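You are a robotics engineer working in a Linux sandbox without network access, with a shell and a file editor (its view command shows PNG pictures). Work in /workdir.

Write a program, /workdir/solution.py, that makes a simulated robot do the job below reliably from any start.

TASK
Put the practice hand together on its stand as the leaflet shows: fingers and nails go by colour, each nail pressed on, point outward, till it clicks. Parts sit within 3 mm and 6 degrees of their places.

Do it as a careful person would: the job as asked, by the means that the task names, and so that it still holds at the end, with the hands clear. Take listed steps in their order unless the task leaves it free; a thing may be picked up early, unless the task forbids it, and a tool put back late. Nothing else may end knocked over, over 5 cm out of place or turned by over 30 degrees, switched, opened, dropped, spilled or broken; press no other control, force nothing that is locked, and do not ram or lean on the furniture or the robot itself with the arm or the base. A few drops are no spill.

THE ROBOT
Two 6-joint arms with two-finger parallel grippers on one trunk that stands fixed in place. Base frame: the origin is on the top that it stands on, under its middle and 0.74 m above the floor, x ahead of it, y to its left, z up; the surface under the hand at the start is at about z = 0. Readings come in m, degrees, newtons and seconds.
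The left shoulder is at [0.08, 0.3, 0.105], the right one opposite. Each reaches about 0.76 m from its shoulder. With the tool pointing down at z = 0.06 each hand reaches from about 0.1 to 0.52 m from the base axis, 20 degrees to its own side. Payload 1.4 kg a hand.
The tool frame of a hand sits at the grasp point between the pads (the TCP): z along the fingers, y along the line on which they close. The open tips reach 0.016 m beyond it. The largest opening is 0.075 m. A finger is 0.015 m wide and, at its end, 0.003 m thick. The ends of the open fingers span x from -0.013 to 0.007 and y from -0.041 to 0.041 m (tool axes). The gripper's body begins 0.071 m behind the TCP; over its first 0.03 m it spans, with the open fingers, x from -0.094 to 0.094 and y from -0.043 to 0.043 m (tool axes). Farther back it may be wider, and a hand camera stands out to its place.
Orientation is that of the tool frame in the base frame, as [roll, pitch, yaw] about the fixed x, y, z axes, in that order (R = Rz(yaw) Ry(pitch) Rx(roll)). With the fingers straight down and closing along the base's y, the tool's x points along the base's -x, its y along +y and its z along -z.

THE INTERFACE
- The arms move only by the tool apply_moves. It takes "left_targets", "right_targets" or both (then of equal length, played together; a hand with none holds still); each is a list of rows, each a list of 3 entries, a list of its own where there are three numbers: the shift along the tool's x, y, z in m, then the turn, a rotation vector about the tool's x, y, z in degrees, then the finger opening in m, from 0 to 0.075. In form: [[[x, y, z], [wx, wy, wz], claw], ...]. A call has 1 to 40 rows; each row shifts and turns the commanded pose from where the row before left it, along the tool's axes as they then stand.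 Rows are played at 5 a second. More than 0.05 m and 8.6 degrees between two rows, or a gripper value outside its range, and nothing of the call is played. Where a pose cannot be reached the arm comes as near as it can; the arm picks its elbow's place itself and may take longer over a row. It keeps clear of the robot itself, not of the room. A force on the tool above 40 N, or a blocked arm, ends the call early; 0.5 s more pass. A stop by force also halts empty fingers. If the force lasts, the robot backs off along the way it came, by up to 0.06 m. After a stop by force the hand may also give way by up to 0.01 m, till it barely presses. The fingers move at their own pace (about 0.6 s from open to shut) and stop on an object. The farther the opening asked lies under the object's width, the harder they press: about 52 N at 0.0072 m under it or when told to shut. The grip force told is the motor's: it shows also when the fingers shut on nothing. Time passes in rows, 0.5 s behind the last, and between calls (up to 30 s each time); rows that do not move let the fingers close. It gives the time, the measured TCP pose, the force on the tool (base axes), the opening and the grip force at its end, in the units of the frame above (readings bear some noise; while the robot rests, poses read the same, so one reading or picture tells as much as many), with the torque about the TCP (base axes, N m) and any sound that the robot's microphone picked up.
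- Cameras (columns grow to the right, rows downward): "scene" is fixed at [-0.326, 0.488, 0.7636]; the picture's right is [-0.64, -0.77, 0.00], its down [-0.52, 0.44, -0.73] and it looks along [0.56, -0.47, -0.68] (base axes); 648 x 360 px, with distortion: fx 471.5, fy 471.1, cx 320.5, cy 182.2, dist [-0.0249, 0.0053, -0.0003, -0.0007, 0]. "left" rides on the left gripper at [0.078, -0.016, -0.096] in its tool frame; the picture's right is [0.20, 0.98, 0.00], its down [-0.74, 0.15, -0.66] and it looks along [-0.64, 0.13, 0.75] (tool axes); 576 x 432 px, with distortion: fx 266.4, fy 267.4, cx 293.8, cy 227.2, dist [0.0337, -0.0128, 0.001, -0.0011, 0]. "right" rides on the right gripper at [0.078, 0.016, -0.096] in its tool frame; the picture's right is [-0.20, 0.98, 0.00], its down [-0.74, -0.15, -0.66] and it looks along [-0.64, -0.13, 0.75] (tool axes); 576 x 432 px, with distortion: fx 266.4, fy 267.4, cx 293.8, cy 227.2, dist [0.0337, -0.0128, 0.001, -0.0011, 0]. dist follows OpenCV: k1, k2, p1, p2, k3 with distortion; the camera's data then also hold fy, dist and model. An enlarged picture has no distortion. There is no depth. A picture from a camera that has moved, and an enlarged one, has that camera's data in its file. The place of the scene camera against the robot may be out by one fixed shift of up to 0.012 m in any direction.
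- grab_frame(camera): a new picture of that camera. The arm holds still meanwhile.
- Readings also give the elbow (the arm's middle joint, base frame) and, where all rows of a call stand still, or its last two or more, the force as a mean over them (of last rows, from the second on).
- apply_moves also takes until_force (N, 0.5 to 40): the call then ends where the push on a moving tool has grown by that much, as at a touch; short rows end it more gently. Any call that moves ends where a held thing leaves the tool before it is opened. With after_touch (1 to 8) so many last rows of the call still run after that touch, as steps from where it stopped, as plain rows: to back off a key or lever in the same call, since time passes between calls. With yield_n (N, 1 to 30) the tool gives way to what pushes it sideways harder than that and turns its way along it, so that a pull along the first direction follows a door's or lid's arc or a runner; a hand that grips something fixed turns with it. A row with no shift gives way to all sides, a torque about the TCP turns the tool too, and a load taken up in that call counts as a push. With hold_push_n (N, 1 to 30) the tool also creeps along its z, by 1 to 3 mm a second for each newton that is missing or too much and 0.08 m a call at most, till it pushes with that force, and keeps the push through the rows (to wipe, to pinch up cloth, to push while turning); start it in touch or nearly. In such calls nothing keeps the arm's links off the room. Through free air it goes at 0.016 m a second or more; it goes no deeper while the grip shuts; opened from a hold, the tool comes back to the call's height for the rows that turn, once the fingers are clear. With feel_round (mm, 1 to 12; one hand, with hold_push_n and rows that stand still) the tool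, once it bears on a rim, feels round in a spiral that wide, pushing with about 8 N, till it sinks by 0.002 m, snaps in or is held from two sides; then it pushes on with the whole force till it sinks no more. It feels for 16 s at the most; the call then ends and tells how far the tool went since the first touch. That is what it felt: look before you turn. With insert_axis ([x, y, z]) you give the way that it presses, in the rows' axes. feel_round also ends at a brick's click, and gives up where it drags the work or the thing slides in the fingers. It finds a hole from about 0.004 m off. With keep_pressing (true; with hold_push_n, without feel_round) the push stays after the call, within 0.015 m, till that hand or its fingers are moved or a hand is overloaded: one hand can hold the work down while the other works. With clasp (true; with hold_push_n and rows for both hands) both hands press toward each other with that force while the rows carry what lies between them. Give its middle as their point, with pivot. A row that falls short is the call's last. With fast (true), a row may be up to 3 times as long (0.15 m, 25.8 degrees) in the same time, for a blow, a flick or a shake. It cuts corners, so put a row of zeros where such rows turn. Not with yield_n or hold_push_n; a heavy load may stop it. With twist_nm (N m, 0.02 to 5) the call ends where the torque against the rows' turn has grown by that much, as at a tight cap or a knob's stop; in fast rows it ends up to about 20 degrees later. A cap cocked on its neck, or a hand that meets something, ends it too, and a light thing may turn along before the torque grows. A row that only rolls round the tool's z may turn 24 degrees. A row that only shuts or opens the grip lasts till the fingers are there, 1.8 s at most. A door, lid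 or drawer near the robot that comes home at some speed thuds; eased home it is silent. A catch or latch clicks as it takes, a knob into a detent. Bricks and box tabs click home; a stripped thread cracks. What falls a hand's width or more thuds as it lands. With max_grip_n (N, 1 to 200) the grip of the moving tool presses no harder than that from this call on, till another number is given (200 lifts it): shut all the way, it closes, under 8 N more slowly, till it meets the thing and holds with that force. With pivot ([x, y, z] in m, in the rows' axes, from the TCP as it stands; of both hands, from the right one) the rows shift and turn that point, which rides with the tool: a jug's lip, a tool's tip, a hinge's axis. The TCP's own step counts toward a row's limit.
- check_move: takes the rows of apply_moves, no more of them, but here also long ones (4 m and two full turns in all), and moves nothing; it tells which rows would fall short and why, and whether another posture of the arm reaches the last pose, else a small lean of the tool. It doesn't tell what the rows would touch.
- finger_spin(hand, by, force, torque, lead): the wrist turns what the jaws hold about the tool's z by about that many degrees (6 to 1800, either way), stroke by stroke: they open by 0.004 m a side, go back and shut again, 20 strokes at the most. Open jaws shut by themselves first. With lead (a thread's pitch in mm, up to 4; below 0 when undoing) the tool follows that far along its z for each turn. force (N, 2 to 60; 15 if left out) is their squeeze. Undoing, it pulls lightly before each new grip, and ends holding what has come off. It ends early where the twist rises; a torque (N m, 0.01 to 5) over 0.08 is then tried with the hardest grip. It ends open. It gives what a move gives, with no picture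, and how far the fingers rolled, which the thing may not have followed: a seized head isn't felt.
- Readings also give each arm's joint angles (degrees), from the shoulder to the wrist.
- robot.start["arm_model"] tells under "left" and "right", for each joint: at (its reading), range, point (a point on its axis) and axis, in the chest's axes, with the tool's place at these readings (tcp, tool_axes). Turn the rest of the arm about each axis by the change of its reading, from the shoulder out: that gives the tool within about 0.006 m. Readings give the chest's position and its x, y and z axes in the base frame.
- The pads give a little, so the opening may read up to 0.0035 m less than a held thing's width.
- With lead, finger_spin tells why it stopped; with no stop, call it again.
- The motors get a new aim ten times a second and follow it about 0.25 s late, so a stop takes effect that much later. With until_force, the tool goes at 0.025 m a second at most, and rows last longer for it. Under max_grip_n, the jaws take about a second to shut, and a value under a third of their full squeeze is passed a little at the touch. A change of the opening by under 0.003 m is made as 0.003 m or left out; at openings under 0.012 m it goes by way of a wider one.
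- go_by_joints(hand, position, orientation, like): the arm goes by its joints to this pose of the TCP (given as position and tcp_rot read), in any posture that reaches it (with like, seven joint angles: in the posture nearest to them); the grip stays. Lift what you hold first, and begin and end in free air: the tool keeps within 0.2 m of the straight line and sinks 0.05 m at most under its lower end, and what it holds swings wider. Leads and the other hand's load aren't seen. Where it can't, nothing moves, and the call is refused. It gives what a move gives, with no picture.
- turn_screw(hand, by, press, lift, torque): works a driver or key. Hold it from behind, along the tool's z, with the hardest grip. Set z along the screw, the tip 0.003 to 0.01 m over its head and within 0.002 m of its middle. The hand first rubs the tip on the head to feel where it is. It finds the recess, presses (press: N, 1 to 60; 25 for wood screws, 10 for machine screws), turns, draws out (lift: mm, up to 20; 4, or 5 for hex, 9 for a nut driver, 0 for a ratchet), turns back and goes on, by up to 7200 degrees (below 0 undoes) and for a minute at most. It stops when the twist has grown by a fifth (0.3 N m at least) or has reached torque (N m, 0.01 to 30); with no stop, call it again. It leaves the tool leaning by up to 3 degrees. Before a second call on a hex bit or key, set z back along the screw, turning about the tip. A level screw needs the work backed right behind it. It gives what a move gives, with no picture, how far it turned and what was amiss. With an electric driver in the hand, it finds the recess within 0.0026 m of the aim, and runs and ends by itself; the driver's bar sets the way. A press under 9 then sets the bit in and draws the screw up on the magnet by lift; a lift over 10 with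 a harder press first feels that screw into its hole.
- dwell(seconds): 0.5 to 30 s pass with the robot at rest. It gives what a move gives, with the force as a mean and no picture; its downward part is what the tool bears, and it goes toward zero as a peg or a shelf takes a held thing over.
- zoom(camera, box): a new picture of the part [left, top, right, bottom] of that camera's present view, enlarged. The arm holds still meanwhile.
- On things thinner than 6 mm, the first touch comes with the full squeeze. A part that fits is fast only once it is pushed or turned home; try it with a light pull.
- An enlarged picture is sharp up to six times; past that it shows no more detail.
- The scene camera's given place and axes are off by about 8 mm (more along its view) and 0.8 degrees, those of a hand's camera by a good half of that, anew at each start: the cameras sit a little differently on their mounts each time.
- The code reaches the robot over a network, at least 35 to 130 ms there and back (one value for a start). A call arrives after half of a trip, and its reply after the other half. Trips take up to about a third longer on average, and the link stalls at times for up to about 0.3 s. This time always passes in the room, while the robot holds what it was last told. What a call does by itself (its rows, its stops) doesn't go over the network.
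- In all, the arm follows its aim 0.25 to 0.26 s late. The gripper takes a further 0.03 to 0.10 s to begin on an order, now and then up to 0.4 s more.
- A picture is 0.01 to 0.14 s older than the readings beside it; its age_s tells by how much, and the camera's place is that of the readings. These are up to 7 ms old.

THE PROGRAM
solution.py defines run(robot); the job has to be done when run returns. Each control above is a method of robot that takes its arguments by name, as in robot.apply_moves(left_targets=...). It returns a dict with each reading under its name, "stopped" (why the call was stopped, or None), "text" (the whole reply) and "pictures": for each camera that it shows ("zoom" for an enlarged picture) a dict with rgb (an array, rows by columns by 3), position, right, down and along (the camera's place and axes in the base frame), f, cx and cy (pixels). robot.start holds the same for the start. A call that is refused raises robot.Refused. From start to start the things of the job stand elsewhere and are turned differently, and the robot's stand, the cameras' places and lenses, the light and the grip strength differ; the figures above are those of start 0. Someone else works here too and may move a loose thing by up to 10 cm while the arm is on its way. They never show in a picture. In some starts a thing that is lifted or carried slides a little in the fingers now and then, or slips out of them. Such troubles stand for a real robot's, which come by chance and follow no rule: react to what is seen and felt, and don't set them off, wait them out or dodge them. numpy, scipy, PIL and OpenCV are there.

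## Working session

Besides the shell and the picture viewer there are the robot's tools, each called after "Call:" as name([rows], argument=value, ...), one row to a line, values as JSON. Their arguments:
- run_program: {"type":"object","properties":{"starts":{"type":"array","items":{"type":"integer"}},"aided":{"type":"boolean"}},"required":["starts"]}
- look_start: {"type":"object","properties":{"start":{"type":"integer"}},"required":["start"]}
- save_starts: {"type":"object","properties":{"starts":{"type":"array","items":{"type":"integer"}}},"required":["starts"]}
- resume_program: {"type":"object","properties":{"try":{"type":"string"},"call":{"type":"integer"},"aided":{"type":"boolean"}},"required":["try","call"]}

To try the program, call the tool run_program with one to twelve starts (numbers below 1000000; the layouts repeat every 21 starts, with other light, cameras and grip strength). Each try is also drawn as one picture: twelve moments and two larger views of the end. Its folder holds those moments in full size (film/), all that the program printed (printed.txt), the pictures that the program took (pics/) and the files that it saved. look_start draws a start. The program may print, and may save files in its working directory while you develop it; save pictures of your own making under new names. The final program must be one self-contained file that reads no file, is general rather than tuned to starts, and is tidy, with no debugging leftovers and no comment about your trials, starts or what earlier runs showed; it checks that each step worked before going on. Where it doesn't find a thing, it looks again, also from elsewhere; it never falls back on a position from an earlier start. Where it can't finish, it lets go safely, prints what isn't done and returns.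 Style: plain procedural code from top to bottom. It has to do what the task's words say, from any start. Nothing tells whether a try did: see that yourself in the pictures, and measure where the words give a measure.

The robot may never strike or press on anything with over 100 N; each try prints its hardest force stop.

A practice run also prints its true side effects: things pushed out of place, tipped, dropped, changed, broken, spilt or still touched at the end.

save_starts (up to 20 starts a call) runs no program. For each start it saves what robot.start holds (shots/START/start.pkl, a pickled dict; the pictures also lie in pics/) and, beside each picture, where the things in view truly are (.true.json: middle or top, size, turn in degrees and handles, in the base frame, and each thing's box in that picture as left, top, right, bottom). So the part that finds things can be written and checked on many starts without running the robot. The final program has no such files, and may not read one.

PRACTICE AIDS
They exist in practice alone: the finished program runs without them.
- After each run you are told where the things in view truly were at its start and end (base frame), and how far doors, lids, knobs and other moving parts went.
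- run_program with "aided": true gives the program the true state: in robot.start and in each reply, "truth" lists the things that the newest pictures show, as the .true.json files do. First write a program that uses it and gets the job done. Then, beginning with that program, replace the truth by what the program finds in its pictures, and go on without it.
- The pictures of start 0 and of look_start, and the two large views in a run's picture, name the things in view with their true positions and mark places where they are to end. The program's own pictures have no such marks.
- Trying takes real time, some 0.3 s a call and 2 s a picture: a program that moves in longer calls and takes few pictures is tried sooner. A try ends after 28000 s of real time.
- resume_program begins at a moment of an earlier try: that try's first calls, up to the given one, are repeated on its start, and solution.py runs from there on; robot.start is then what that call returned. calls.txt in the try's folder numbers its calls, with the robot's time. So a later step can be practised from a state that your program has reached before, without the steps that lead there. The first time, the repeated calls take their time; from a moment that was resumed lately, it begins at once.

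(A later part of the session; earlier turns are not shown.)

```bash
cd /workdir && cat src/80_planning.py src/85_handling.py
```

```text
# ---------------------------------------------------------------- choosing grasps
# Few grasps reach both where a part lies and its seat. Where none does, the part is put down on a
# free spot and taken anew, by either hand. Costs count in such steps.

STANDOFF = 0.06
PAD = np.array([1.1, 0, 9.5]) * MM
# By kind: the part's width, its weight and the jaws' squeeze in N; how far it is lifted, how high it
# hovers before it is seated, how far it may then be rolled, the point of it that goes in first,
# and how closely its seat holds it.
HANDLING = {
    "palm": Record(width=0.046, weight=1.4, squeeze=30, rise=0.03, hover=0.0235, roll=6 * DEG, key=(0, 0, 0),
                   fit=certainty(0.6, 0.6, 0.15, 0.15, 0.15, 1)),
    "finger": Record(width=0.017, weight=0.1, squeeze=30, rise=0.03, hover=0.025, roll=16 * DEG, key=(0, 0, 0),
                     fit=certainty(0.7, 0.7, 0.15, 0.3, 0.5, np.inf)),
    "nail": Record(width=0.015, weight=0.0, squeeze=50, rise=0.024, hover=0.0093, roll=4 * DEG,
                   key=(0, TAB_MIDDLE * MM, -TAB_DEPTH * MM), fit=certainty(0.5, 0.7, 2, 3, 3, 4))}


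def opening_for(width):
    return 1.28 * width + 7 * MM


def jaw_poses(turns, tilts, leans, width):
    """Tool poses round a thing of some width at the origin, with the jaws' lowest corner level with it.

    A tilt is about the closing line and lifts the camera; a lean is across it and lifts one jaw.
    """
    depth = 6 * MM * (np.cos(tilts) + np.abs(np.sin(tilts)))
    height = np.abs(np.sin(leans)) * width / 2
    return shift(z=height) @ spin(Z, turns) @ spin(X, leans) @ shift(z=depth) @ DOWN @ spin(Y, tilts) @ shift(*-PAD)


def grasps_of(body):
    """Tool poses in a part's frame that take it across its width, and what each costs for its lean."""
    if body.kind == "palm":
        places, most_tilt, most_lean = (-45, -54, -62), 36, 0
    elif body.kind == "finger":
        places, most_tilt, most_lean = (0.55 * SLOT_PLACES[body.colour] + 3,), 36, 32
    else:
        places, most_tilt, most_lean = (-2.5,), 54, 32
    places, turns, tilts, leans = combinations(places, (-90, 90), np.arange(-most_tilt, most_tilt + 1, 9),
                                               np.arange(-most_lean, most_lean + 1, 8))
    floors = np.minimum(0.6 - 0.2 * np.abs(leans), -0.8) - np.abs(tilts) / 45 if body.kind == "nail" else 2.5
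    tools = shift(0, places * MM, floors * MM) @ jaw_poses(turns * DEG, tilts * DEG, leans * DEG, HANDLING[body.kind].width)
    gripper = carry(tools, np.vstack([jaw_points(HANDLING[body.kind].width + 5 * MM), GRIPPER_POINTS]))
    fits = (gap_to_solids(body.shape.solids, gripper) > 0).all(-1) | (body.kind != "palm")
    costs = (leans / (11 if body.kind == "nail" else 20)) ** 2 + np.abs(places - places[0]) / 60
    return Record(tools=tools[fits], costs=costs[fits])


def strain(room, arm, body, tools, reserve=0.0):
    """What it costs an arm to work on a part at tool poses: endless where it is out of reach or blocked."""
    flat, handling = tools.reshape(-1, 4, 4), HANDLING[body.kind]
    q = readings_for(arm, np.stack([flat, raised(flat, handling.rise)]))
    spare = joint_room(q).min(0) + reserve
    gaps, opening = np.full((2, len(flat)), -1.0), arm.gape if arm.load is body else opening_for(handling.width)
    for index in np.array_split(np.flatnonzero(spare > 0), len(flat) // 4000 + 1):
        gaps[:, index] = clearance(room, arm, q[0, index], opening) + reserve / DEG * MM
    costs = np.exp(-np.abs(spare) / (3 * DEG)) + 0.5 * np.exp(-np.abs(gaps[0]) / (1.5 * MM)) + (gaps[1] < 0)
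    costs += 0.3 * ((np.arcsin(flat[:, Z, X]) - 8 * DEG) / (40 * DEG)) ** 4
    return np.where(gaps[0] > 0, costs, np.inf).reshape(tools.shape[:-2])


def seat_of(body):
    return place_of(body.parent) @ body.seat


def seats_for(body):
    """The seat on the parent, also rolled a little either way, and what each roll costs."""
    handling, shares = HANDLING[body.kind], np.linspace(-1, 1, 5)
    key = shift(*handling.key)
    return body.seat @ key @ spin(Y, shares * handling.roll) @ inverse(key), 1.2 * shares ** 2


def seat_costs(room, arm, body, grasps, reserve=0.0):
    """What it costs an arm to seat a part that it holds by any of some grasps (seats x grasps)."""
    seats, costs = seats_for(body)
    tools = (place_of(body.parent) @ seats)[:, None] @ grasps
    tilts, leans = np.arcsin(grasps[:, Z, X]), np.arcsin(grasps[:, Z, Y])
    fussiness = 1.2 if body.kind == "nail" else 0.3
    costs = costs[:, None] + fussiness * (((tilts - 5 * DEG) / (28 * DEG)) ** 2 + (leans / (20 * DEG)) ** 4)
    blind = grasps[:, Y, X] * (-1 if body.kind == "palm" else 1) > 0
    return costs + 0.4 * blind + strain(room, arm, body, tools, reserve)


def family_of(job, body):
    """A body and all that sits on it."""
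    return [body] + [each for part in job.things if part.parent is body and part.seated for each in family_of(job, part)]


def free_spots(job, room, body, count):
    """Poses in which a part could lie on bare table, well away from all else."""
    crowded = cv2.dilate((room.heights > 0).astype(np.uint8), disc(0.016 / FINE)[1])
    crowded |= cv2.distanceTransform(job.table.astype(np.uint8), cv2.DIST_L2, 5) * FINE < 0.05
    crowded |= cv2.distanceTransform((room.heights < 0.04).astype(np.uint8), cv2.DIST_L2, 5) * FINE < 0.07
    places = map_points(FINE)[crowded == 0]
    places = places[np.min([length(places - arm.foot) for arm in job.arms], 0) < 0.55]
    places = places[job.random.integers(len(places), size=6 * count)]
    spots = shift(*places.T) @ spin(Z, job.random.uniform(-np.pi, np.pi, len(places))) @ rests_of(body)[0]
    return spots[crowded[cells_of(carry(spots, body.shape.points), FINE)].max(-1) == 0][:count]


def plan_for(job, body):
    """What it costs to finish a part from each grasp of each arm, and from each of some free spots."""
    grasps, family = grasps_of(body), family_of(job, body)
    room, seat_room = survey_room(job, family), survey_room(job, family + [body.parent] * (body.kind == "nail"))
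    spots = free_spots(job, room, body, 60000 // len(grasps.tools))[:600]
    held = np.array([seat_costs(seat_room, arm, body, grasps.tools).min(0) for arm in job.arms])
    at_spots = np.stack([strain(room, arm, body, spots[:, None] @ grasps.tools) for arm in job.arms], 1)
    for _ in range(3):
        lying = np.sort((at_spots + grasps.costs + held).reshape(len(spots), -1), 1)[:, :2].mean(1) + 1
        held = np.minimum(held, (at_spots + lying[:, None, None]).min(0))
    return Record(room=room, seat_room=seat_room, grasps=grasps.tools, spots=spots, held=held + grasps.costs, lying=lying)


def ways_down(plan, body):
    """Poses in which a held part could be put down, as it usually lies or else rolled, and what each then costs."""
    rolls = np.arange(-165, 181, 15) if body.kind != "palm" else np.zeros(0)
    rolled = spin(Y, rolls * DEG)
    rests = np.vstack([rests_of(body)[:1], raised(rolled, -carry(rolled, body.shape.corners)[..., Z].min(-1))])
    poses = (plan.spots @ inverse(rests[0]))[:, None] @ rests
    costs = np.minimum(plan.lying, 50 * length(plan.spots[:, :3, 3]))[:, None] + np.r_[0, 1.5 + np.abs(rolls) / 5]
    return poses.reshape(-1, 4, 4), costs.ravel()


def best_hold(job, body):
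    """The arm and the grasp that work best on a part at its seat."""
    grasps, room = grasps_of(body), survey_room(job, family_of(job, body) + [body.parent] * (body.kind == "nail"))
    costs = np.array([seat_costs(room, arm, body, grasps.tools, JOINT_RESERVE / 2)[2] + grasps.costs for arm in job.arms])
    return cheapest(job, costs, grasps.tools)


def cheapest(job, costs, grasps):
    """The arm and grasp with the least cost; after setbacks, chance has a growing say."""
    costs = costs + 0.3 * job.setbacks * job.random.uniform(size=costs.shape)
    which, grasp = np.unravel_index(costs.argmin(), costs.shape)
    if not np.isfinite(costs[which, grasp]):
        raise Setback("neither arm can reach")
    return job.arms[which], grasps[grasp]


# ---------------------------------------------------------------- handling

def reaches(arm, tool):
    return joint_room(readings_for(arm, tool)) > -JOINT_RESERVE / 2


def above(arm, tool, height):
    """A pose straight above a tool pose, or one drawn back from there where the arm cannot reach that."""
    ways = [raised(tool @ shift(z=-share * height), (1 - 0.7 * share) * height) for share in (0, 0.35, 0.7, 1)]
    return next((way for way in ways if reaches(arm, way)), tool)


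def come_over(job, arm, body, tool):
    """Travel to above a tool pose for a part."""
    park(job, other_arm(job, arm))
    low = above(arm, tool, HANDLING[body.kind].rise)
    travel(job, arm, path_through(arm, [above(arm, low, 0.025)])[0])


def rise(job, arm, height):
    glide(job, arm, above(arm, tool_pose(arm), height), 0.008)


def expect(job, arm, body):
    """Look at a thing that the next move depends on, if it should show."""
    if len(marks_in_view(job, arm.camera, body).points) >= 12 and not look_at(job, arm.camera, body):
        body.seen = False
        raise Setback(f"the {body.name} is not where it was")


def check_load(job, arm):
    """Measure how a part lies in the jaws, where it may have slid or swung. If that fails, it is to be put down."""
    body = arm.load
    for slide in (1, 4):
        loosen(job, body, slide * spread(0.8, 0.05, 0.8, 0.6, 3, 0.3), PAD)
        if look_at(job, arm.camera, body, least_match=0.6 + 0.025 * slide):
            return True
    arm.misses += 50
    return False


def shut_on(job, arm, body, least, most, squeeze):
    """Shut the jaws on a part, and see that they stop within a range of openings."""
    arm.gape = arm.grip
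    set_opening(job, arm, 0.0, squeeze)
    say('shut', arm.opening * 1000, tr(body))
    if not least < arm.opening < most:
        body.seen = False
        raise Setback(f"the jaws missed the {body.name}")
    arm.width, arm.misses, body.seated, body.clicked = arm.opening, 0, False, False
    attach(job, body, arm, spread(0.8, 0.5, 0.8, 6, 3, 3))


def square_up(body, site):
    """Take in that the pads have turned and shifted a part until a site of it lies evenly between them."""
    across = (body.pose @ site)[:3, Y]
    turn = np.cross(across, (0, np.sign(across[Y]), 0))
    body.pose = nudged(shift(*PAD), np.r_[0, 0, 0, turn]) @ shift(*-PAD) @ body.pose
    body.pose = shift(y=-(body.pose @ site)[Y, 3]) @ body.pose


def take_hold(job, arm, body, width):
    """Take a part across its middle, where it is about so wide."""
    shut_on(job, arm, body, 0.7 * width - 2 * MM, width + 4 * MM, HANDLING[body.kind].squeeze)
    middle = carry(inverse(body.pose), [PAD])[0] * (0, 1, 0) + middle_of(body) * (0, 0, 1)
    body.pose = shift(y=-carry(body.pose, [middle])[0, Y]) @ body.pose
    if body.kind == "palm":
        square_up(body, shift(*middle) @ spin(Z, np.pi / 2))
        body.shape = palm_shape(arm.opening / MM)


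def reach_down(job, arm, body, grasp, opening, short):
    """Bring the jaws by eye to a pose in a part's frame. Over a short last stretch they may touch it."""
    arm.grip, job.handled = opening, job.handled + 1
    come_over(job, arm, body, body.pose @ grasp)
    expect(job, arm, body)
    glide(job, arm, above(arm, body.pose @ grasp, HANDLING[body.kind].rise))
    look_at(job, arm.camera, body)
    glide(job, arm, raised(body.pose @ grasp, short + MM), 0.006)
    home_in(job, arm, PAD, carry(body.pose @ grasp, [PAD])[0], 0.5 * MM if short or body.kind == "nail" else MM, short)
    if short:
        sink(job, arm, short)


def pick(job, arm, body, grasp, width):
    reach_down(job, arm, body, grasp, opening_for(width), 0)
    take_hold(job, arm, body, width)
    rise(job, arm, HANDLING[body.kind].rise)
    check_load(job, arm)


def let_go(job, arm):
    """Open the jaws, rise clear of the part and see how it lies."""
    body = arm.load
    set_opening(job, arm, min(arm.width + (0.02 if body.kind == "palm" else 0.009), arm.gape))
    detach(job, arm, np.zeros(6))
    loosen(job, body, spread(1, 1, 2, 4, 4, 3), spot_at(arm, PAD))
    review(job, arm, body)


def review(job, arm, body):
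    """Rise clear of a part that was worked on, and look at it."""
    rise(job, arm, HANDLING[body.kind].rise)
    set_opening(job, arm, max(arm.grip, 0.05))
    body.seen = look_at(job, arm.camera, body)
    if body.seen:
        body.seated = in_seat(body)
        say('review', body.name, mmdeg(offset_of(body)), toff(body))
        settle(job, body)


def put_down(job, arm, spot):
    body = arm.load
    come_over(job, arm, body, spot @ inverse(body.pose))
    check_load(job, arm)
    glide(job, arm, raised(spot @ inverse(body.pose), 0.015))
    lower_load(job, arm)


def lower_load(job, arm):
    """Set the load down on whatever lies straight below it."""
    def room_below():
        points = np.vstack([corners_of(arm.load), carry(tool_pose(arm), jaw_points(arm.opening))])
        return (points[:, Z] - heights[cells_of(points, FINE)]).min()

    heights = survey_room(job).heights
    glide(job, arm, raised(tool_pose(arm), 4 * MM - room_below()), 0.006)
    sink(job, arm, room_below() + MM)
    let_go(job, arm)


def share_in_view(job, arm, q, body):
    """What share of a body's marks, the sharp ones counting most, an arm's camera would see at joint angles."""
    present, arm.q = arm.q, q
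    line = marks_in_view(job, arm.camera, body)
    arm.q = present
    return np.sum(line.noise ** -2.0) / sum(part.count * part.noise ** -2 for part in body.shape.marks)


def approach_seat(job, arm, seat):
    """Come over a seat, on the way looking at its parent from a place where the load does not hide it."""
    body = arm.load
    park(job, other_arm(job, arm))
    loosen(job, body.parent, spread(0.7, 0.7, 0, 0, 0, 0.4))
    steps = job.random.uniform(-1, 1, (400, 6)) * spread(110, 110, 20, 15, 15, 20) * np.linspace(0, 1, 400)[:, None] ** 0.6
    q = readings_for(arm, raised(nudged(place_of(body.parent) @ seat @ inverse(body.pose), steps), 0.05))
    usable = joint_room(q) > 0
    usable[usable] = travel_gaps(job, survey_room(job), arm, q[usable])[0] > 0.012
    tried = np.flatnonzero(usable)[::usable.sum() // 50 + 1]
    if len(tried):
        shares = np.array([share_in_view(job, arm, q[k], body.parent) for k in tried])
        best = tried[np.argmax(np.sqrt(np.minimum(shares, 0.5)) - 2 * length(steps[tried, :3]) - 0.2 * length(steps[tried, 3:]))]
        say('peek', body.name, '%.2f' % shares[0], 'best %.0f' % (1000 * length(steps[best, :3])), '%.2f' % shares[tried == best][0])
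        travel(job, arm, q[best])
        expect(job, arm, body.parent)
    come_over(job, arm, body, place_of(body.parent) @ seat @ inverse(body.pose))


def aim_at_seat(job, arm, seat):
    """Bring the held part from above its parent to just over a seat on it, by eye."""
    body = arm.load
    handling = HANDLING[body.kind]

    def goal():
        return place_of(body.parent) @ seat

    glide(job, arm, raised(goal() @ inverse(body.pose), handling.rise))
    if not check_load(job, arm):
        raise Setback(f"the {body.name} has shifted in the jaws")
    look_at(job, arm.camera, body.parent)
    glide(job, arm, raised(goal() @ inverse(body.pose), handling.hover + MM), 0.006)
    for again in (True, False):
        key, drop = carry(body.pose, [handling.key])[0], 3.5 * MM
        home_in(job, arm, key, carry(raised(goal(), handling.hover - drop), [handling.key])[0], 0.25 * MM, drop)
        if again:
            look_at(job, arm.camera, body.parent)
    return key


def offset_of(body):
    """How far a part is shifted and turned from its seat, in the seat's axes."""
    key = shift(*HANDLING[body.kind].key)
    return step_between(key, inverse(seat_of(body)) @ place_of(body) @ key)


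def in_seat(body):
    if body.parent is None or body.parent.pose is None:
        return False
    offset = offset_of(body)
    highest = 5 * MM if body.kind == "nail" and not body.clicked else 6.5 * MM
    return length(offset[:2]) < 4 * MM and offset[Z] < highest and length(offset[3:5]) < 14 * DEG


def set_in(job, arm, seat):
    """Lower the held palm onto its pins, or the held finger into its socket; where it sticks, try a little aside."""
    body = arm.load
    inward = 0.7 * (body.kind == "finger")
    for across, along in ((0, 0), (0, -1.8), (0, 1.8), (1.8, 0), (-1.8, 0), (0, -3.6)):
        key = aim_at_seat(job, arm, seat @ shift(across * MM, (along - inward) * MM))
        sink(job, arm, 8 * MM)
        glide(job, arm, raised(place_of(body.parent) @ seat @ inverse(body.pose), -MM), 0.003, free=False)
        press(job, arm, key, (3, 6))
        if body.kind == "finger":
            loosen(job, body, spread(1, 0.1, 1, 1, 5, 1), PAD)
            look_at(job, arm.camera, body)
        say('set in', across, along, mmdeg(offset_of(body)), toff(body))
        if offset_of(body)[Z] < 8 * MM:
            let_go(job, arm)
            return
        loosen(job, body.parent, spread(1, 1, 0, 0, 0, 0.5))
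        glide(job, arm, raised(place_of(body.parent) @ seat @ inverse(body.pose), HANDLING[body.kind].rise), 0.006, free=False)
    raise Setback(f"the {body.name} did not go in")


def press_on(job, arm, seat):
    """Press the held nail's tab into its finger's slot, trying a little to each side if it stands on the rim."""
    body = arm.load
    for across, along in ((0, 0), (0, 0), (0.7, 0), (-0.7, 0), (0, 0.8), (0, -0.8)):
        key = aim_at_seat(job, arm, shift(across * MM, along * MM) @ seat)
        sink(job, arm, offset_of(body)[Z] - TAB_DEPTH * MM + MM)
        say('before', mmdeg(offset_of(body)), toff(body))
        if length(offset_of(body)[:2]) > 1.3 * MM + np.hypot(across, along) * MM and not body.clicked:
            continue
        press(job, arm, key, (3, 6, 10, 14, 18, 22))
        say('pressed', across, along, body.clicked, mmdeg(offset_of(body)), toff(body))
        if not body.clicked and in_seat(body) and offset_of(body)[Z] < 4.3 * MM:
            press(job, arm, key, (10, 20, 26, 30, 34))
            say('harder', body.clicked, mmdeg(offset_of(body)), toff(body))
        if body.clicked or in_seat(body) and offset_of(body)[Z] < 4.3 * MM:
            let_go(job, arm)
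            return
        loosen(job, body.parent, spread(0.2, 0.2, 0.1, 0.3, 0.3, 0.5))
    raise Setback(f"the {body.name} did not go in")


def press_home(job, body):
    """Push a nail that stands in its slot down until it clicks, with a corner of the shut jaws right over its tab."""
    arm, grasp = best_hold(job, body)
    if abs(grasp[Z, X]) < 0.1:
        grasp = grasp @ spin(Y, 7 * DEG)
    ends = carry(grasp, jaw_points(0.0))
    corner = ends[ends[:, Z] < ends[:, Z].min() + 0.3 * MM].mean(0)
    grasp = shift(*np.array([0, TAB_MIDDLE, NAIL_TOP - 1]) * MM - corner) @ grasp
    reach_down(job, arm, body, grasp, 0.0, 4 * MM)
    press(job, arm, TIP, (2, 5, 10, 15, 20, 24, 28, 32, 35))
    loosen(job, body, spread(0.5, 0.5, 3, 3, 3, 1))
    loosen(job, body.parent, spread(0.2, 0.2, 0.1, 0.3, 0.3, 1))
    review(job, arm, body)


def straighten(job, body):
    """Swivel a finger in its socket until it points the way it should."""
    arm, grasp = best_hold(job, body)
    reach_down(job, arm, body, grasp, opening_for(HANDLING["finger"].width), 0)
    look_at(job, arm.camera, body.parent)
    take_hold(job, arm, body, HANDLING["finger"].width)
    check_load(job, arm)
    glide(job, arm, seat_of(body) @ inverse(body.pose), 0.003, free=False)
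    home_in(job, arm, PAD, carry(seat_of(body) @ inverse(body.pose), [PAD])[0], 0.5 * MM)
    let_go(job, arm)


def deliver(job, plan, arm):
    """Seat the held part, or else put it down where a better grasp can take it."""
    body = arm.load
    grasp = inverse(body.pose)
    seating = seat_costs(plan.seat_room, arm, body, grasp[None], JOINT_RESERVE / 2)[:, 0]
    spots, resting = ways_down(plan, body)
    resting += strain(plan.room, arm, body, spots @ grasp, JOINT_RESERVE / 2) + 2 * length(spots[:, :3, 3] - place_of(body)[:3, 3])
    say('deliver', euler(grasp), 'seat', seating.min().round(1), 'rest', resting.min().round(1), euler(spots[resting.argmin()])[[0, 1, 4, 5]])
    if not np.isfinite(min(seating.min() + arm.misses, resting.min())):
        lower_load(job, arm)
    elif resting.min() < seating.min() + 2 * arm.misses:
        put_down(job, arm, spots[resting.argmin()])
    else:
        seat = seats_for(body)[0][seating.argmin()]
        arm.misses += 1
        approach_seat(job, arm, seat)
        (press_on if body.kind == "nail" else set_in)(job, arm, seat)
```

```bash
cd /workdir && cat src/86_helping.py src/90_job.py src/95_run.py; cat hx.py
```

```text
# ---------------------------------------------------------------- parts that lie badly

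def tab_grasps():
    """Tool poses that take a nail that lies on its back by its tab, and what each costs."""
    turns, tilts, leans = combinations((-90, 90), np.arange(-27, 28, 9), (-8, 0, 8))
    tools = shift(0, TAB_MIDDLE * MM, -MM) @ spin(Y, np.pi) @ jaw_poses(turns * DEG, tilts * DEG, leans * DEG, 0.01)
    return tools, (tilts / 20) ** 2 + (leans / 16) ** 2


def meeting(job, plan, giver, taker):
    """Where a held nail can change hands, low over the table, and the grasp by which it is then taken."""
    body, count = giver.load, 30000
    places = job.random.uniform((0.2, -0.12, 0.04), (0.5, 0.12, 0.12), (count, 3))
    poses = nudged(shift(*places.T), np.c_[0 * places, Rotation.random(count, random_state=job.random).as_rotvec()])
    q = readings_for(giver, poses @ np.array([inverse(body.pose), inverse(body.pose) @ shift(z=-STANDOFF)])[:, None])
    usable = joint_room(q).min(0) > 6 * DEG
    usable[usable] = clearance(plan.room, giver, q[0, usable], 0.01, wide=True)[1] > 0.025
    poses = poses[usable]
    facing = (body.pose @ plan.grasps)[:, Z, Z]
    suits = (facing < np.cos(125 * DEG)) & (np.abs(plan.grasps[:, Z, Y]) < 0.01)
    grasps, costs = plan.grasps[suits], plan.held[job.arms.index(taker)][suits] + 2 * facing[suits]
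    q = readings_for(taker, poses[:, None] @ np.array([grasps, grasps @ shift(z=-STANDOFF)])[:, None])
    usable = joint_room(q).min(0) > 6 * DEG
    usable[usable] = clearance(plan.room, taker, q[0, usable], 0.025, wide=True)[1] > 0.025
    costs = np.where(usable, costs + 25 * poses[:, None, Z, 3], np.inf)
    if not np.isfinite(costs).any():
        raise Setback("the hands cannot meet")
    pose, grasp = np.unravel_index(costs.argmin(), costs.shape)
    return poses[pose], grasps[grasp]


def hand_over(job, plan, giver):
    """Hand a nail that is held by its tab to the other arm, which takes it as usual."""
    body, taker = giver.load, other_arm(job, giver)
    pose, grasp = meeting(job, plan, giver, taker)
    travel(job, giver, readings_for(giver, pose @ inverse(body.pose)))
    check_load(job, giver)
    taker.grip = opening_for(HANDLING["nail"].width)
    travel(job, taker, readings_for(taker, place_of(body) @ grasp @ shift(z=-STANDOFF)))
    for back in (0.025, 0.001):
        expect(job, taker, body)
        glide(job, taker, place_of(body) @ grasp @ shift(z=-back), 0.006)
    look_at(job, taker.camera, body)
    home_in(job, taker, PAD, carry(place_of(body) @ grasp, [PAD])[0], 0.5 * MM)
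    take_hold(job, taker, body, HANDLING["nail"].width)
    giver.load = None
    set_opening(job, giver, opening_for(TAB_WIDTH * MM))
    glide(job, giver, tool_pose(giver) @ shift(z=-STANDOFF), 0.006)
    check_load(job, taker)


PINCH_DROP = 0.013


def pinch_sites(body):
    """Frames in a part, with y across two sides that face away from each other; its width, and the most slant, at each."""
    across, upright = spin(Z, np.pi / 2), spin(X, np.pi / 2)
    if body.kind == "palm":
        sites = [((x, y, 12), spin(Z, (angle + 90) * DEG), width, 55 if width < 10 else 35) for x, y, angle, width in PALM_PINCHES]
    elif body.kind == "finger":
        sites = [((0, share * SLOT_PLACES[body.colour], 7.7), turn, width, 35)
                 for share in (0.5, 0.7) for turn, width in ((across, 17), (upright, 15.4))]
    else:
        sites = [((0, 0, 1.5), np.eye(4), 27.7, 35), ((0, -2.5, 1), across, 15.3, 15),
                 ((0, TAB_MIDDLE, -3), across, TAB_WIDTH, 20), ((0, TAB_MIDDLE, 0.3), upright, 12.2, 15)]
    frames = [shift(*np.array(place) * MM) @ turn @ spin(Z, half) for place, turn, _, _ in sites for half in (0, np.pi)]
    widths, limits = np.repeat([site[2:] for site in sites], 2, 0).T
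    return np.array(frames), widths * MM, limits * DEG


def gap_to_part(body, points):
    """How far points lie outside a part, where the palm's sockets and their slots count as outside."""
    gaps = gap_to_solids(body.shape.solids, points)
    for colour in COLOURS if body.kind == "palm" else ():
        x, y, _ = np.moveaxis(carry(inverse(seat_on_palm(colour)), points), -1, 0)
        gaps = np.max([gaps, SOCKET_RADIUS * MM - np.hypot(x, y), np.minimum(SOCKET_MOUTH * MM / 2 - np.abs(x), y)], 0)
    return gaps


def pinch_merits(room, arm, body, tools, widths, openings, slants, limits):
    """The least of the margins by which pinches can be made, in mm or degrees; tools are in the part's frame."""
    q = readings_for(arm, np.array([body.pose, raised(body.pose, PINCH_DROP)])[:, None, None] @ tools)
    merits = joint_room(q).min(0) / DEG - 100
    usable = merits > -100
    tools, openings = tools[usable], openings[usable]
    widths, slants, limits = (each[usable] for each in np.broadcast_arrays(widths, slants, limits))
    bites = carry(tools, PAD + np.multiply.outer(widths / 2 - 2.5 * MM, [(0, -1, 0), (0, 1, 0)]))
    openings = np.array([openings, widths / np.cos(slants) + 7 * MM])
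    jaws = carry(tools, jaw_points(openings))
    higher_tip = np.max([carry(body.pose, jaw)[..., Z].min(-1) for jaw in np.split(jaws[0], 2, 1)], 0)
    margins = np.array([merits[usable] + 100, clearance(room, arm, q[0, usable], openings[0])[0] / MM + 1,
                        gap_to_part(body, jaws).min((0, 2)) / MM, 0.5 - gap_to_part(body, bites).max(-1) / MM,
                        (0.8 * corners_of(body)[:, Z].max() - higher_tip) / MM, (limits - slants) / (10 * DEG)])
    merits[usable] = -np.log(np.exp(-np.maximum(margins, -80)).sum(0))
    return merits


def best_pinch(job, room, arm, body):
    """Search every site for its best pinch, by keeping the better ones of many and varying them."""
    sites, widths, limits = (each[:, None] for each in pinch_sites(body))
    low, high = np.array([(-10 * MM, -6 * MM, -0.8, -0.8, -np.pi, 7 * MM), (10 * MM, 6 * MM, 0.8, 0.8, np.pi, 16 * MM)])
    trials = job.random.uniform(low, high, (len(sites), 1500, 6))
    for share in np.geomspace(0.15, 0.01, 12):
        along, up, turns, leans, tilts, spare = np.moveaxis(trials, -1, 0)
        slants = np.hypot(turns, leans)
        openings = np.minimum(widths / np.cos(slants) + spare, WIDE_OPEN)
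        tools = sites @ shift(along, 0, up) @ spin(Z, turns) @ spin(X, leans) @ spin(Y, tilts + np.pi) @ shift(*-PAD)
        merits = pinch_merits(room, arm, body, tools, widths, openings, slants, limits)
        kept = np.take_along_axis(trials, np.argsort(-merits)[:, :12, None], 1)
        steps = job.random.normal(0, share, (len(sites), 240, 6)) * np.minimum(high - low, 1.2)
        trials = np.hstack([kept, np.clip(np.repeat(kept, 20, 1) + steps, low, high)])
    best = np.unravel_index(merits.argmax(), merits.shape)
    return Record(arm=arm, merit=merits[best], site=sites[best[0], 0], grasp=tools[best], opening=openings[best])


def pinch(job, plan, body):
    """Pick up a part that no usual grasp reaches by any piece of it, just to put it down elsewhere."""
    best = max((best_pinch(job, plan.room, arm, body) for arm in job.arms), key=lambda each: each.merit)
    say('pinch', best.arm.side, 'merit %.1f opening %.0f' % (best.merit, best.opening * 1000), euler(best.grasp), carry(best.grasp, [PAD]) * 1000)
    if best.merit < -1:
        raise Setback(f"the {body.name} is out of reach")
    arm = best.arm
    reach_down(job, arm, body, best.grasp, best.opening, PINCH_DROP if body.kind == "palm" else 0)
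    say('down', mmdeg(step_between(body.pose @ best.grasp, tool_pose(arm))), tr(body))
    if spot_at(arm, PAD)[Z] - carry(body.pose @ best.grasp, [PAD])[0, Z] > 4 * MM:
        raise Setback(f"the jaws stand on the {body.name}")
    shut_on(job, arm, body, 2 * MM, best.opening, 50 if body.kind == "palm" else 25)
    square_up(body, best.site)
    arm.misses = 50
    rise(job, arm, HANDLING[body.kind].rise)
    check_load(job, arm)
    say('lifted', tr(body), best.arm.opening * 1000)

# ---------------------------------------------------------------- the job

def new_camera(job, name):
    picture = job.robot.start["pictures"][name]
    camera = new_body(job, name, "camera")
    camera.focal, camera.centre = picture["f"], np.array([picture["cx"], picture["cy"]])
    camera.size = np.array(picture["rgb"].shape[1::-1], float)
    camera.nominal, camera.gains, camera.brightness = picture_pose(picture), np.ones(3, np.float32), 0.55
    return camera


def add_arm(job, side, foot):
    start = job.robot.start
    read, base = read_pose(start, side), shift(*foot, SHOULDER_HEIGHT)
    opening = float(np.clip(start[side + "_opening"], 0, WIDE_OPEN))
    q = joints_for(base, read)
    arm = Record(side=side, foot=np.r_[foot, 0], base=base, q=q, aim=q, lead=USUAL_LEAD, band=FRICTION_BAND, adrift=True,
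                 play=np.zeros(6), errors=np.r_[np.zeros(12), USUAL_FOOTING], opening=opening, grip=opening,
                 slots=claim_slots(job, np.r_[BIAS_SPREAD, SLACK_SPREAD, FOOTING_SPREAD]), load=None, width=0.0, gape=opening, misses=0,
                 angles=start[side + "_joint angles"])
    job.arms.append(arm)
    arm.jaws = new_body(job, side + " jaws", "jaws")
    assume(job, arm.jaws, np.eye(4), np.zeros(6), arm)
    learn(job, job.trunk, arm.jaws, read, certainty(2.5, 2.5, 2.5, np.inf, np.inf, np.inf))
    arm.camera = new_camera(job, side)
    arm.camera.nominal = inverse(read) @ arm.camera.nominal
    assume(job, arm.camera, arm.camera.nominal, spread(5, 5, 5, 0.4, 0.4, 0.4), arm)


def new_job(robot):
    job = Record(robot=robot, covariance=np.zeros((0, 0)), bodies=[], arms=[], time=0.0, setbacks=0, handled=0,
                 random=np.random.default_rng(0))
    job.trunk = new_body(job, "trunk", "trunk", trunk_shape())
    job.trunk.pose = np.eye(4)
    add_arm(job, "left", (0.06, 0.3))
    add_arm(job, "right", (0.06, -0.3))
    job.scene = new_camera(job, "scene")
    assume(job, job.scene, job.scene.nominal, spread(10, 10, 10, 0.7, 0.7, 0.7))
    job.leaflet = new_body(job, "leaflet", "leaflet", leaflet_shape())
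    job.stand = new_body(job, "stand", "stand", stand_shape())
    job.holder = new_body(job, "tip holder", "holder", holder_shape())
    job.palm = new_body(job, "palm", "palm", palm_shape())
    job.fingers = [new_body(job, colour + " finger", "finger", finger_shape(colour), colour) for colour in COLOURS]
    job.nails = [new_body(job, colour + " nail", "nail", nail_shape(colour), colour) for colour in COLOURS]
    job.palm.parent, job.palm.seat = job.stand, seat_on_stand()
    for finger, nail in zip(job.fingers, job.nails):
        finger.parent, finger.seat = job.palm, seat_on_palm(finger.colour)
        nail.parent, nail.seat = finger, seat_on_finger(nail.colour)
    job.part, job.parts = job.palm, [job.palm] + job.fingers + job.nails
    job.things = [job.leaflet, job.stand, job.holder] + job.parts
    job.table = hull_map(np.array([arm.foot for arm in job.arms]), 0.03)
    map_free_space(job)
    return job


# ---------------------------------------------------------------- the steps

STEP_TIME = 600
JOB_TIME = 2400


def advance(job, body):
    """Take the next step with a part. True once it is seen in its place."""
    if not any(body is each for each in job.things):
        return True
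    job.part = body
    for each in (body.parent, body):
        if not each.seen and not each.hand:
            find(job, each)
    offset = offset_of(body)
    body.seated = in_seat(body) and not body.hand
    say('advance', body.name, mmdeg(offset), 'seated', body.seated, 'clicked', body.clicked, tr(body))
    if not body.seated:
        move(job, body)
    elif body.kind == "nail":
        (merge_nail if body.clicked else press_home)(job, body)
    elif offset[Z] > 3 * MM:
        move(job, body)
    elif body.kind == "finger" and abs(offset[5]) > 2 * DEG:
        straighten(job, body)
    else:
        return True
    return False


def merge_nail(job, nail):
    """From its click on, a nail is seen and handled as a part of its finger."""
    nail.parent.shape = finger_shape(nail.colour, inverse(nail.parent.pose) @ nail.pose)
    nail.pose, job.things = None, [body for body in job.things if body is not nail]


def take_up(job, plan, body):
    """Pick up a part in the way that suits how it lies."""
    grasps, costs, width = plan.grasps, plan.held, HANDLING[body.kind].width
    if body.kind == "nail" and body.pose[Z, Z] < -0.5:
        (grasps, costs), width = tab_grasps(), TAB_WIDTH * MM
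    costs = costs + np.array([strain(plan.room, arm, body, body.pose @ grasps) for arm in job.arms])
    if body.kind == "nail" and abs(body.pose[Z, X]) > 0.45 or not np.isfinite(costs).any():
        pinch(job, plan, body)
    else:
        arm, grasp = cheapest(job, costs, grasps)
        say('pick', arm.side, euler(grasp), 'cost %.1f' % costs.min())
        pick(job, arm, body, grasp, width)


def move(job, body):
    plan = plan_for(job, body)
    if not body.hand:
        take_up(job, plan, body)
    if body.kind == "nail" and body.pose[Z, Z] > 0.5 and body.hand.width < 2 * TAB_WIDTH * MM and body.hand.misses < 3:
        body.hand.misses += 1
        hand_over(job, plan, body.hand)
    deliver(job, plan, body.hand)


def recover(job):
    """Free the hands from whatever they touch."""
    for arm in job.arms:
        if arm.load is not None and (arm.load.clicked or in_seat(arm.load)):
            let_go(job, arm)
        elif tool_pose(arm)[Z, 3] < 0.08:
            if arm.load is None and arm.grip == 0:
                set_opening(job, arm, arm.opening + 8 * MM)
            rise(job, arm, 0.03)


def persist(job, step, subject, tries):
    """Repeat a step until it reports that it is done, freeing the hands after each setback."""
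    job.setbacks, troubled, end = 0, False, job.time + STEP_TIME
    for _ in range(tries):
        if job.time > end:
            break
        try:
            if troubled:
                troubled = False
                recover(job)
            if step(job, subject):
                return True
        except (Setback, job.robot.Refused) as setback:
            print(f"Setback: {setback}.")
            say('SETBACK', setback)
            job.setbacks, troubled = job.setbacks + 1, True
    return False


def wake(job, arm):
    """Draw an arm in without swinging it, find where its camera sits, and lift it above all that may stand about."""
    renew_aim(job, arm)
    pass_through(job, arm, [np.r_[arm.q[0], LOOKOUT[1:]]])
    calibrate_camera(job, arm)
    pass_through(job, arm, [np.r_[arm.q[0], PERCH[1:]], parking(arm)])
    return True


def take_stock(job, things):
    """Look about until all things have been glimpsed. The leaflet is the one that the arms must know of."""
    return any(all(body.pose is not None for body in things) for _ in search(job, None)) or job.leaflet.pose is not None


def learn_arm(job, arm):
    """Learn an arm's errors by looking at the same things in several postures, first from afar."""
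    landmarks = [body for body in [job.stand, job.palm] + job.fingers if body.pose is not None]
    nearest = sorted(landmarks, key=lambda body: abs(length(body.pose[:3, 3] - arm.foot) - 0.33))[:3]
    used = []
    park(job, other_arm(job, arm))
    for body, distance in zip(nearest + nearest, (0.33, 0.26, 0.22, 0.22, 0.22)):
        direction = take_vantage(job, arm, corners_of(body), distance, used)
        if direction is not None:
            used.append(direction)
            survey(job, wide_view(job, arm.camera, 1))
            look_at(job, arm.camera, body)
    return True


def check_hand(job, parts):
    """Look over the parts on the stand from two sides. What does not show in its place counts as unseen."""
    used, unseen = [], list(parts)
    for body in parts:
        loosen(job, body, spread(0.5, 0.5, 0.5, 0.5, 0.5, 1.5))
    for _ in range(2):
        camera = go_to_look(job, np.vstack([corners_of(body) for body in parts]), 0.22, used, 55 * DEG)
        for body in parts:
            if look_at(job, camera, body):
                unseen = [each for each in unseen if each is not body]
    for body in unseen:
        body.seen = False
    return True


def clear_away(job, arm):
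    if arm.load is not None:
        plan = plan_for(job, arm.load)
        arm.misses = np.inf
        deliver(job, plan, arm)
    park(job, arm)
    return True


def assemble(job):
    """Put each part in its place in the leaflet's order. Returns those that are."""
    done = []
    for body in job.parts:
        if body is job.palm or any(body.parent is each for each in done):
            if persist(job, advance, body, 24 if job.time < JOB_TIME else 1):
                done.append(body)
                say('DONE', body.name, toff(body))
            else:
                say('FAILED', body.name, toff(body))
                for arm in job.arms:
                    persist(job, clear_away, arm, 3)
            checkpoint(job)
    return done


def run(robot):
    job, done = new_job(robot), []
    if all(persist(job, wake, arm, 3) for arm in job.arms) and persist(job, take_stock, job.things, 2):
        for arm in job.arms:
            persist(job, learn_arm, arm, 2)
        checkpoint(job)
        for _ in range(4):
            handled = job.handled
            done = assemble(job)
            if not done or job.handled == handled or job.time > JOB_TIME:
                break
            persist(job, check_hand, [body for body in done if body.pose is not None], 2)
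    for arm in job.arms:
        persist(job, clear_away, arm, 3)
    missing = [body.name for body in job.parts if not any(body is each for each in done)]
    print("Not in place: " + ", ".join(missing) + "." if missing else "The hand is together.")
"dev harness: the program's source plus logging"
import glob,os,sys,time,pickle
SRC=os.environ.get('SRC','/workdir/src')
exec(compile(''.join(open(f).read() for f in sorted(glob.glob(SRC+'/*.py'))),'/workdir/v/all.py','exec'),globals())
np.set_printoptions(precision=1,suppress=True,linewidth=200)
H=Record(misses=[],calls=0,n=0,truth={},t=0,log=None,save=True,views=[],quiet=False,force=6,pull=2)
def say(*a):
    if H.log is None:H.log=open('log.txt','w')
    print('[%.0f]'%H.t,*a,file=H.log,flush=True)
def gap_to_shape(b,p):return gap_to_solids(b.shape.solids,p)
def mmdeg(v):return np.r_[v[:3]/MM,v[3:]/DEG]
class Spy:
    def __init__(s,r):s.r=r;s.start=r.start;s.Refused=r.Refused;s.note(r.start)
    def note(s,r):
        for o in r.get('truth') or []:H.truth[o['name']]=o
        H.t=r.get('t',H.t);return r
    def __getattr__(s,k):
        def f(**kw):
            H.calls+=1;r=s.note(getattr(s.r,k)(**kw))
            if r.get('stopped'):say('STOPPED',r['stopped'])
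            for l in r['text'].split('\n'):
                if not l.startswith(('left_','right_','t:','chest','left joints allow','right joints allow')) and k not in('zoom','grab_frame') and l.strip() and l!=r.get('stopped'):say('TEXT',l[:200])
            return r
        return f
def overlay(job,view,body,pose,col=(0,255,255),im=None):
    if im is None:im=np.ascontiguousarray((255*view.image[:,:,::-1]**.75).astype(np.uint8))
    line=outline(job,view,body,pose)
    for u in project(view,carry(pose,line.points)):cv2.circle(im,tuple(int(round(x*8)) for x in u),9,col,-1,cv2.LINE_AA,3)
    return im
_fit=fit_outline
def fit_outline(job,view,body,expected,prior,start=None):
    f=_fit(job,view,body,expected,prior,start)
    if H.quiet:return f
    H.n+=1
    if f:say('fit',H.n,view.camera.name,body.name,'m%.2f n%d s%.1f'%(f.match,f.count,f.surprise),mmdeg(step_between(view.pose@expected,view.pose@f.pose)))
    else:say('fit',H.n,view.camera.name,body.name,None)
    if H.save:
        im=overlay(job,view,body,expected,(255,0,0))
        if f:overlay(job,view,body,f.pose,im=im)
        cv2.imwrite('f%03d.jpg'%H.n,im)
        if f and H.save==2:pickle.dump(dict(image=(view.image*255+.5).astype(np.uint8),focal=view.focal,centre=view.centre,size=view.size,pose=view.pose,name=body.name,rel=f.pose,match=f.match,held=body.hand is not None),open('f%03d.pkl'%H.n,'wb'))
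    return f
def snap(job,camera,points=None,margin=.02):
    v=take_view(job,camera) if points is None else view_of(job,camera,np.array(points),margin);H.n+=1
    cv2.imwrite('f%03d.jpg'%H.n,(255*v.image[:,:,::-1]**.75).astype(np.uint8));say('snap',H.n);return v
def tname(b):return {'stand':'hand stand','holder':'tip holder','palm':'practice palm','leaflet':'leaflet'}.get(b.kind) or b.colour+(' almond nail' if b.kind=='nail' else ' ball thumb' if b.colour=='red' else ' ball finger')
def tpose(b):
    o=H.truth[tname(b)];T=shift(*o['centre'])@spin(Z,o['yaw']*DEG)
    if b.kind=='nail':return T@(spin(X,-o['tilt']*DEG) if o['tilt']<35 else spin(Y,o['tilt']*DEG))
    T=T@shift(z=-o['size'][2]/2)
    if b.kind=='palm':return T@shift(.0072,.0029)
    if b.kind=='finger':return T@shift(0,-o['size'][1]/2+.0064)
    return T
def tdiff(b):return mmdeg(step_between(tpose(b),place_of(b)))

def jump(job,arm,T):
    q=readings_for(arm,T);assert joint_room(q)>-.05,q/DEG
    return follow(job,arm,sweep(arm,arm.q,q))
def _pack(v,job):
    if isinstance(v,Record):
        for i,a in enumerate(job.arms):
            if v is a:return ('@arm',i)
        for i,b in enumerate(job.bodies):
            if v is b:return ('@body',i)
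        return ('@rec',{k:_pack(x,job) for k,x in vars(v).items() if not callable(x)})
    if isinstance(v,list):return [_pack(x,job) for x in v]
    if isinstance(v,dict):return {k:_pack(x,job) for k,x in v.items() if k not in('pictures','arm_model')}
    return v
def _unpack(v,job):
    if isinstance(v,tuple) and len(v)==2 and isinstance(v[0],str) and v[0][:1]=='@':
        return job.arms[v[1]] if v[0]=='@arm' else job.bodies[v[1]] if v[0]=='@body' else Record(**_unpack(v[1],job))
    if isinstance(v,list):return [_unpack(x,job) for x in v]
    if isinstance(v,dict):return {k:_unpack(x,job) for k,x in v.items()}
    return v
def checkpoint(job):
    np.save('misses.npy',np.array(H.misses))
    d=lambda r,skip:{k:_pack(v,job) for k,v in vars(r).items() if k not in skip}
    pickle.dump(dict(job=d(job,('robot','bodies','arms')),arms=[d(a,()) for a in job.arms],bodies=[d(b,('shape',)) for b in job.bodies],truth=H.truth,n=H.n),open('ck%d.pkl'%H.calls,'wb'));say('CHECKPOINT',H.calls)
def restore(robot,path):
    s=pickle.load(open('/workdir/runs/'+path,'rb'))
    job=new_job(Record(start=pickle.load(open('/workdir/shots/0/start.pkl','rb'))));job.robot=robot and Spy(robot)
    for r,d in zip([job]+job.arms+job.bodies,[s['job']]+s['arms']+s['bodies']):vars(r).update(_unpack(d,job))
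    H.truth=s['truth'];H.n=s['n'];H.calls=int(path.split('ck')[-1][:-4]);return job
def hull_table(job):
    pts=[corners_of(b) for b in job.parts+[job.stand,job.holder] if b.pose is not None]+[np.array([[.06,.4,0],[.06,-.4,0],[0,0,0]])]
    r,c=cells_of(np.vstack(pts),FINE);m=np.zeros(map_points(FINE).shape[:2],np.uint8)
    cv2.fillConvexPoly(m,cv2.convexHull(np.c_[c,r].astype(np.int32)),1);job.table=cv2.dilate(m,disc(25)[1])>0;job.known[:]=True
    if job.palm.pose[0,3]>.65:P=map_points(FINE);job.table=(P[...,1]<.36)&(P[...,1]>-.42)&(P[...,0]>0)
def tr(b):
    if tname(b) not in H.truth:return ''
    o=H.truth[tname(b)];return 'T %s yaw %d tilt %d'%(np.array(o['centre'])*1000,o['yaw'],o['tilt'])
def euler(P):return np.r_[P[:3,3]/MM,Rotation.from_matrix(P[:3,:3]).as_euler('ZXY',degrees=True)]
def toff(b):
    if b.parent is None or tname(b) not in H.truth or tname(b.parent) not in H.truth:return ''
    o=H.truth[tname(b)];S=tpose(b.parent)@b.seat;P=tpose(b)
    return 'TRUE off %s tilt %d'%(mmdeg(step_between(np.eye(4),inverse(S)@P))[[0,1,2,5]],o['tilt'])
H.obs=[];_learn=learn;_note=note_joints
def learn(job,camera,body,seen,information):
    a=camera.hand
    if a is not None and camera.kind=='camera':H.obs.append(dict(side=a.side,q=a.q.copy(),play=a.play,ways=getattr(a,'ways',np.zeros(6)).copy(),name=body.name,kind=body.kind,seen=seen,info=information,held=body.hand is not None,n=H.n,t=H.t,load=a.load and a.load.name,
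        true=tpose(body) if body.kind!='jaws' and tname(body) in H.truth else None,nominal=camera.nominal,mount=camera.pose.copy(),aim=a.aim.copy()))
    _learn(job,camera,body,seen,information)
def note_joints(job,arm,path):
    w=getattr(arm,'ways',np.zeros(6));b=arm.q
    for q in np.atleast_2d(path):w=np.clip(w+(q-b)/(.15*DEG),-1,1);b=q
    arm.ways=w;_note(job,arm,path)
def dump():pickle.dump(H.obs,open('obs.pkl','wb'))
_survey=survey
def survey(job,view):
    q=H.quiet;H.quiet=True;_survey(job,view);H.quiet=q;H.n+=1
    im=np.ascontiguousarray((255*view.image[:,:,::-1]**.75).astype(np.uint8))
    for b in job.things:
        if b.pose is not None:overlay(job,view,b,inverse(view.pose)@place_of(b),(0,255,255) if b.likeness else (0,0,255),im)
    cv2.imwrite('f%03d.jpg'%H.n,im)
    say('survey',H.n,view.camera.name,' '.join('--' if b.pose is None else '%d'%length(tdiff(b)[:2]) if tname(b) in H.truth else '?' for b in job.things))
_fv=fit_views
def fit_views(*a):
    q=H.quiet;H.quiet=True;r=_fv(*a);H.quiet=q;return r
def show(job,view,body,guess):
    if H.save:H.n+=1;cv2.imwrite('f%03d.jpg'%H.n,overlay(job,view,body,inverse(view.pose)@guess.pose));say('guessed',H.n,guess.fit and 'm%.2f n%d'%(guess.fit.match,guess.fit.count))
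_print=print
def print(*a,**k):
    if k.get('file') is not None or H.log is None:_print(*a,**k)
def startup(robot):
    job=new_job(Spy(robot))
    for arm in job.arms:persist(job,wake,arm,3)
    persist(job,take_stock,job.things,2)
    for arm in job.arms:persist(job,learn_arm,arm,2)
    checkpoint(job);return job
def keep_view(view,body,name):
    pickle.dump(dict(image=(view.image*255+.5).astype(np.uint8),focal=view.focal,centre=view.centre,size=view.size,pose=view.pose,cam=view.camera.name,gains=view.camera.gains,brightness=view.camera.brightness,name=body.name,guess=body.pose,truth=H.truth.get(tname(body))),open(name,'wb'))
```

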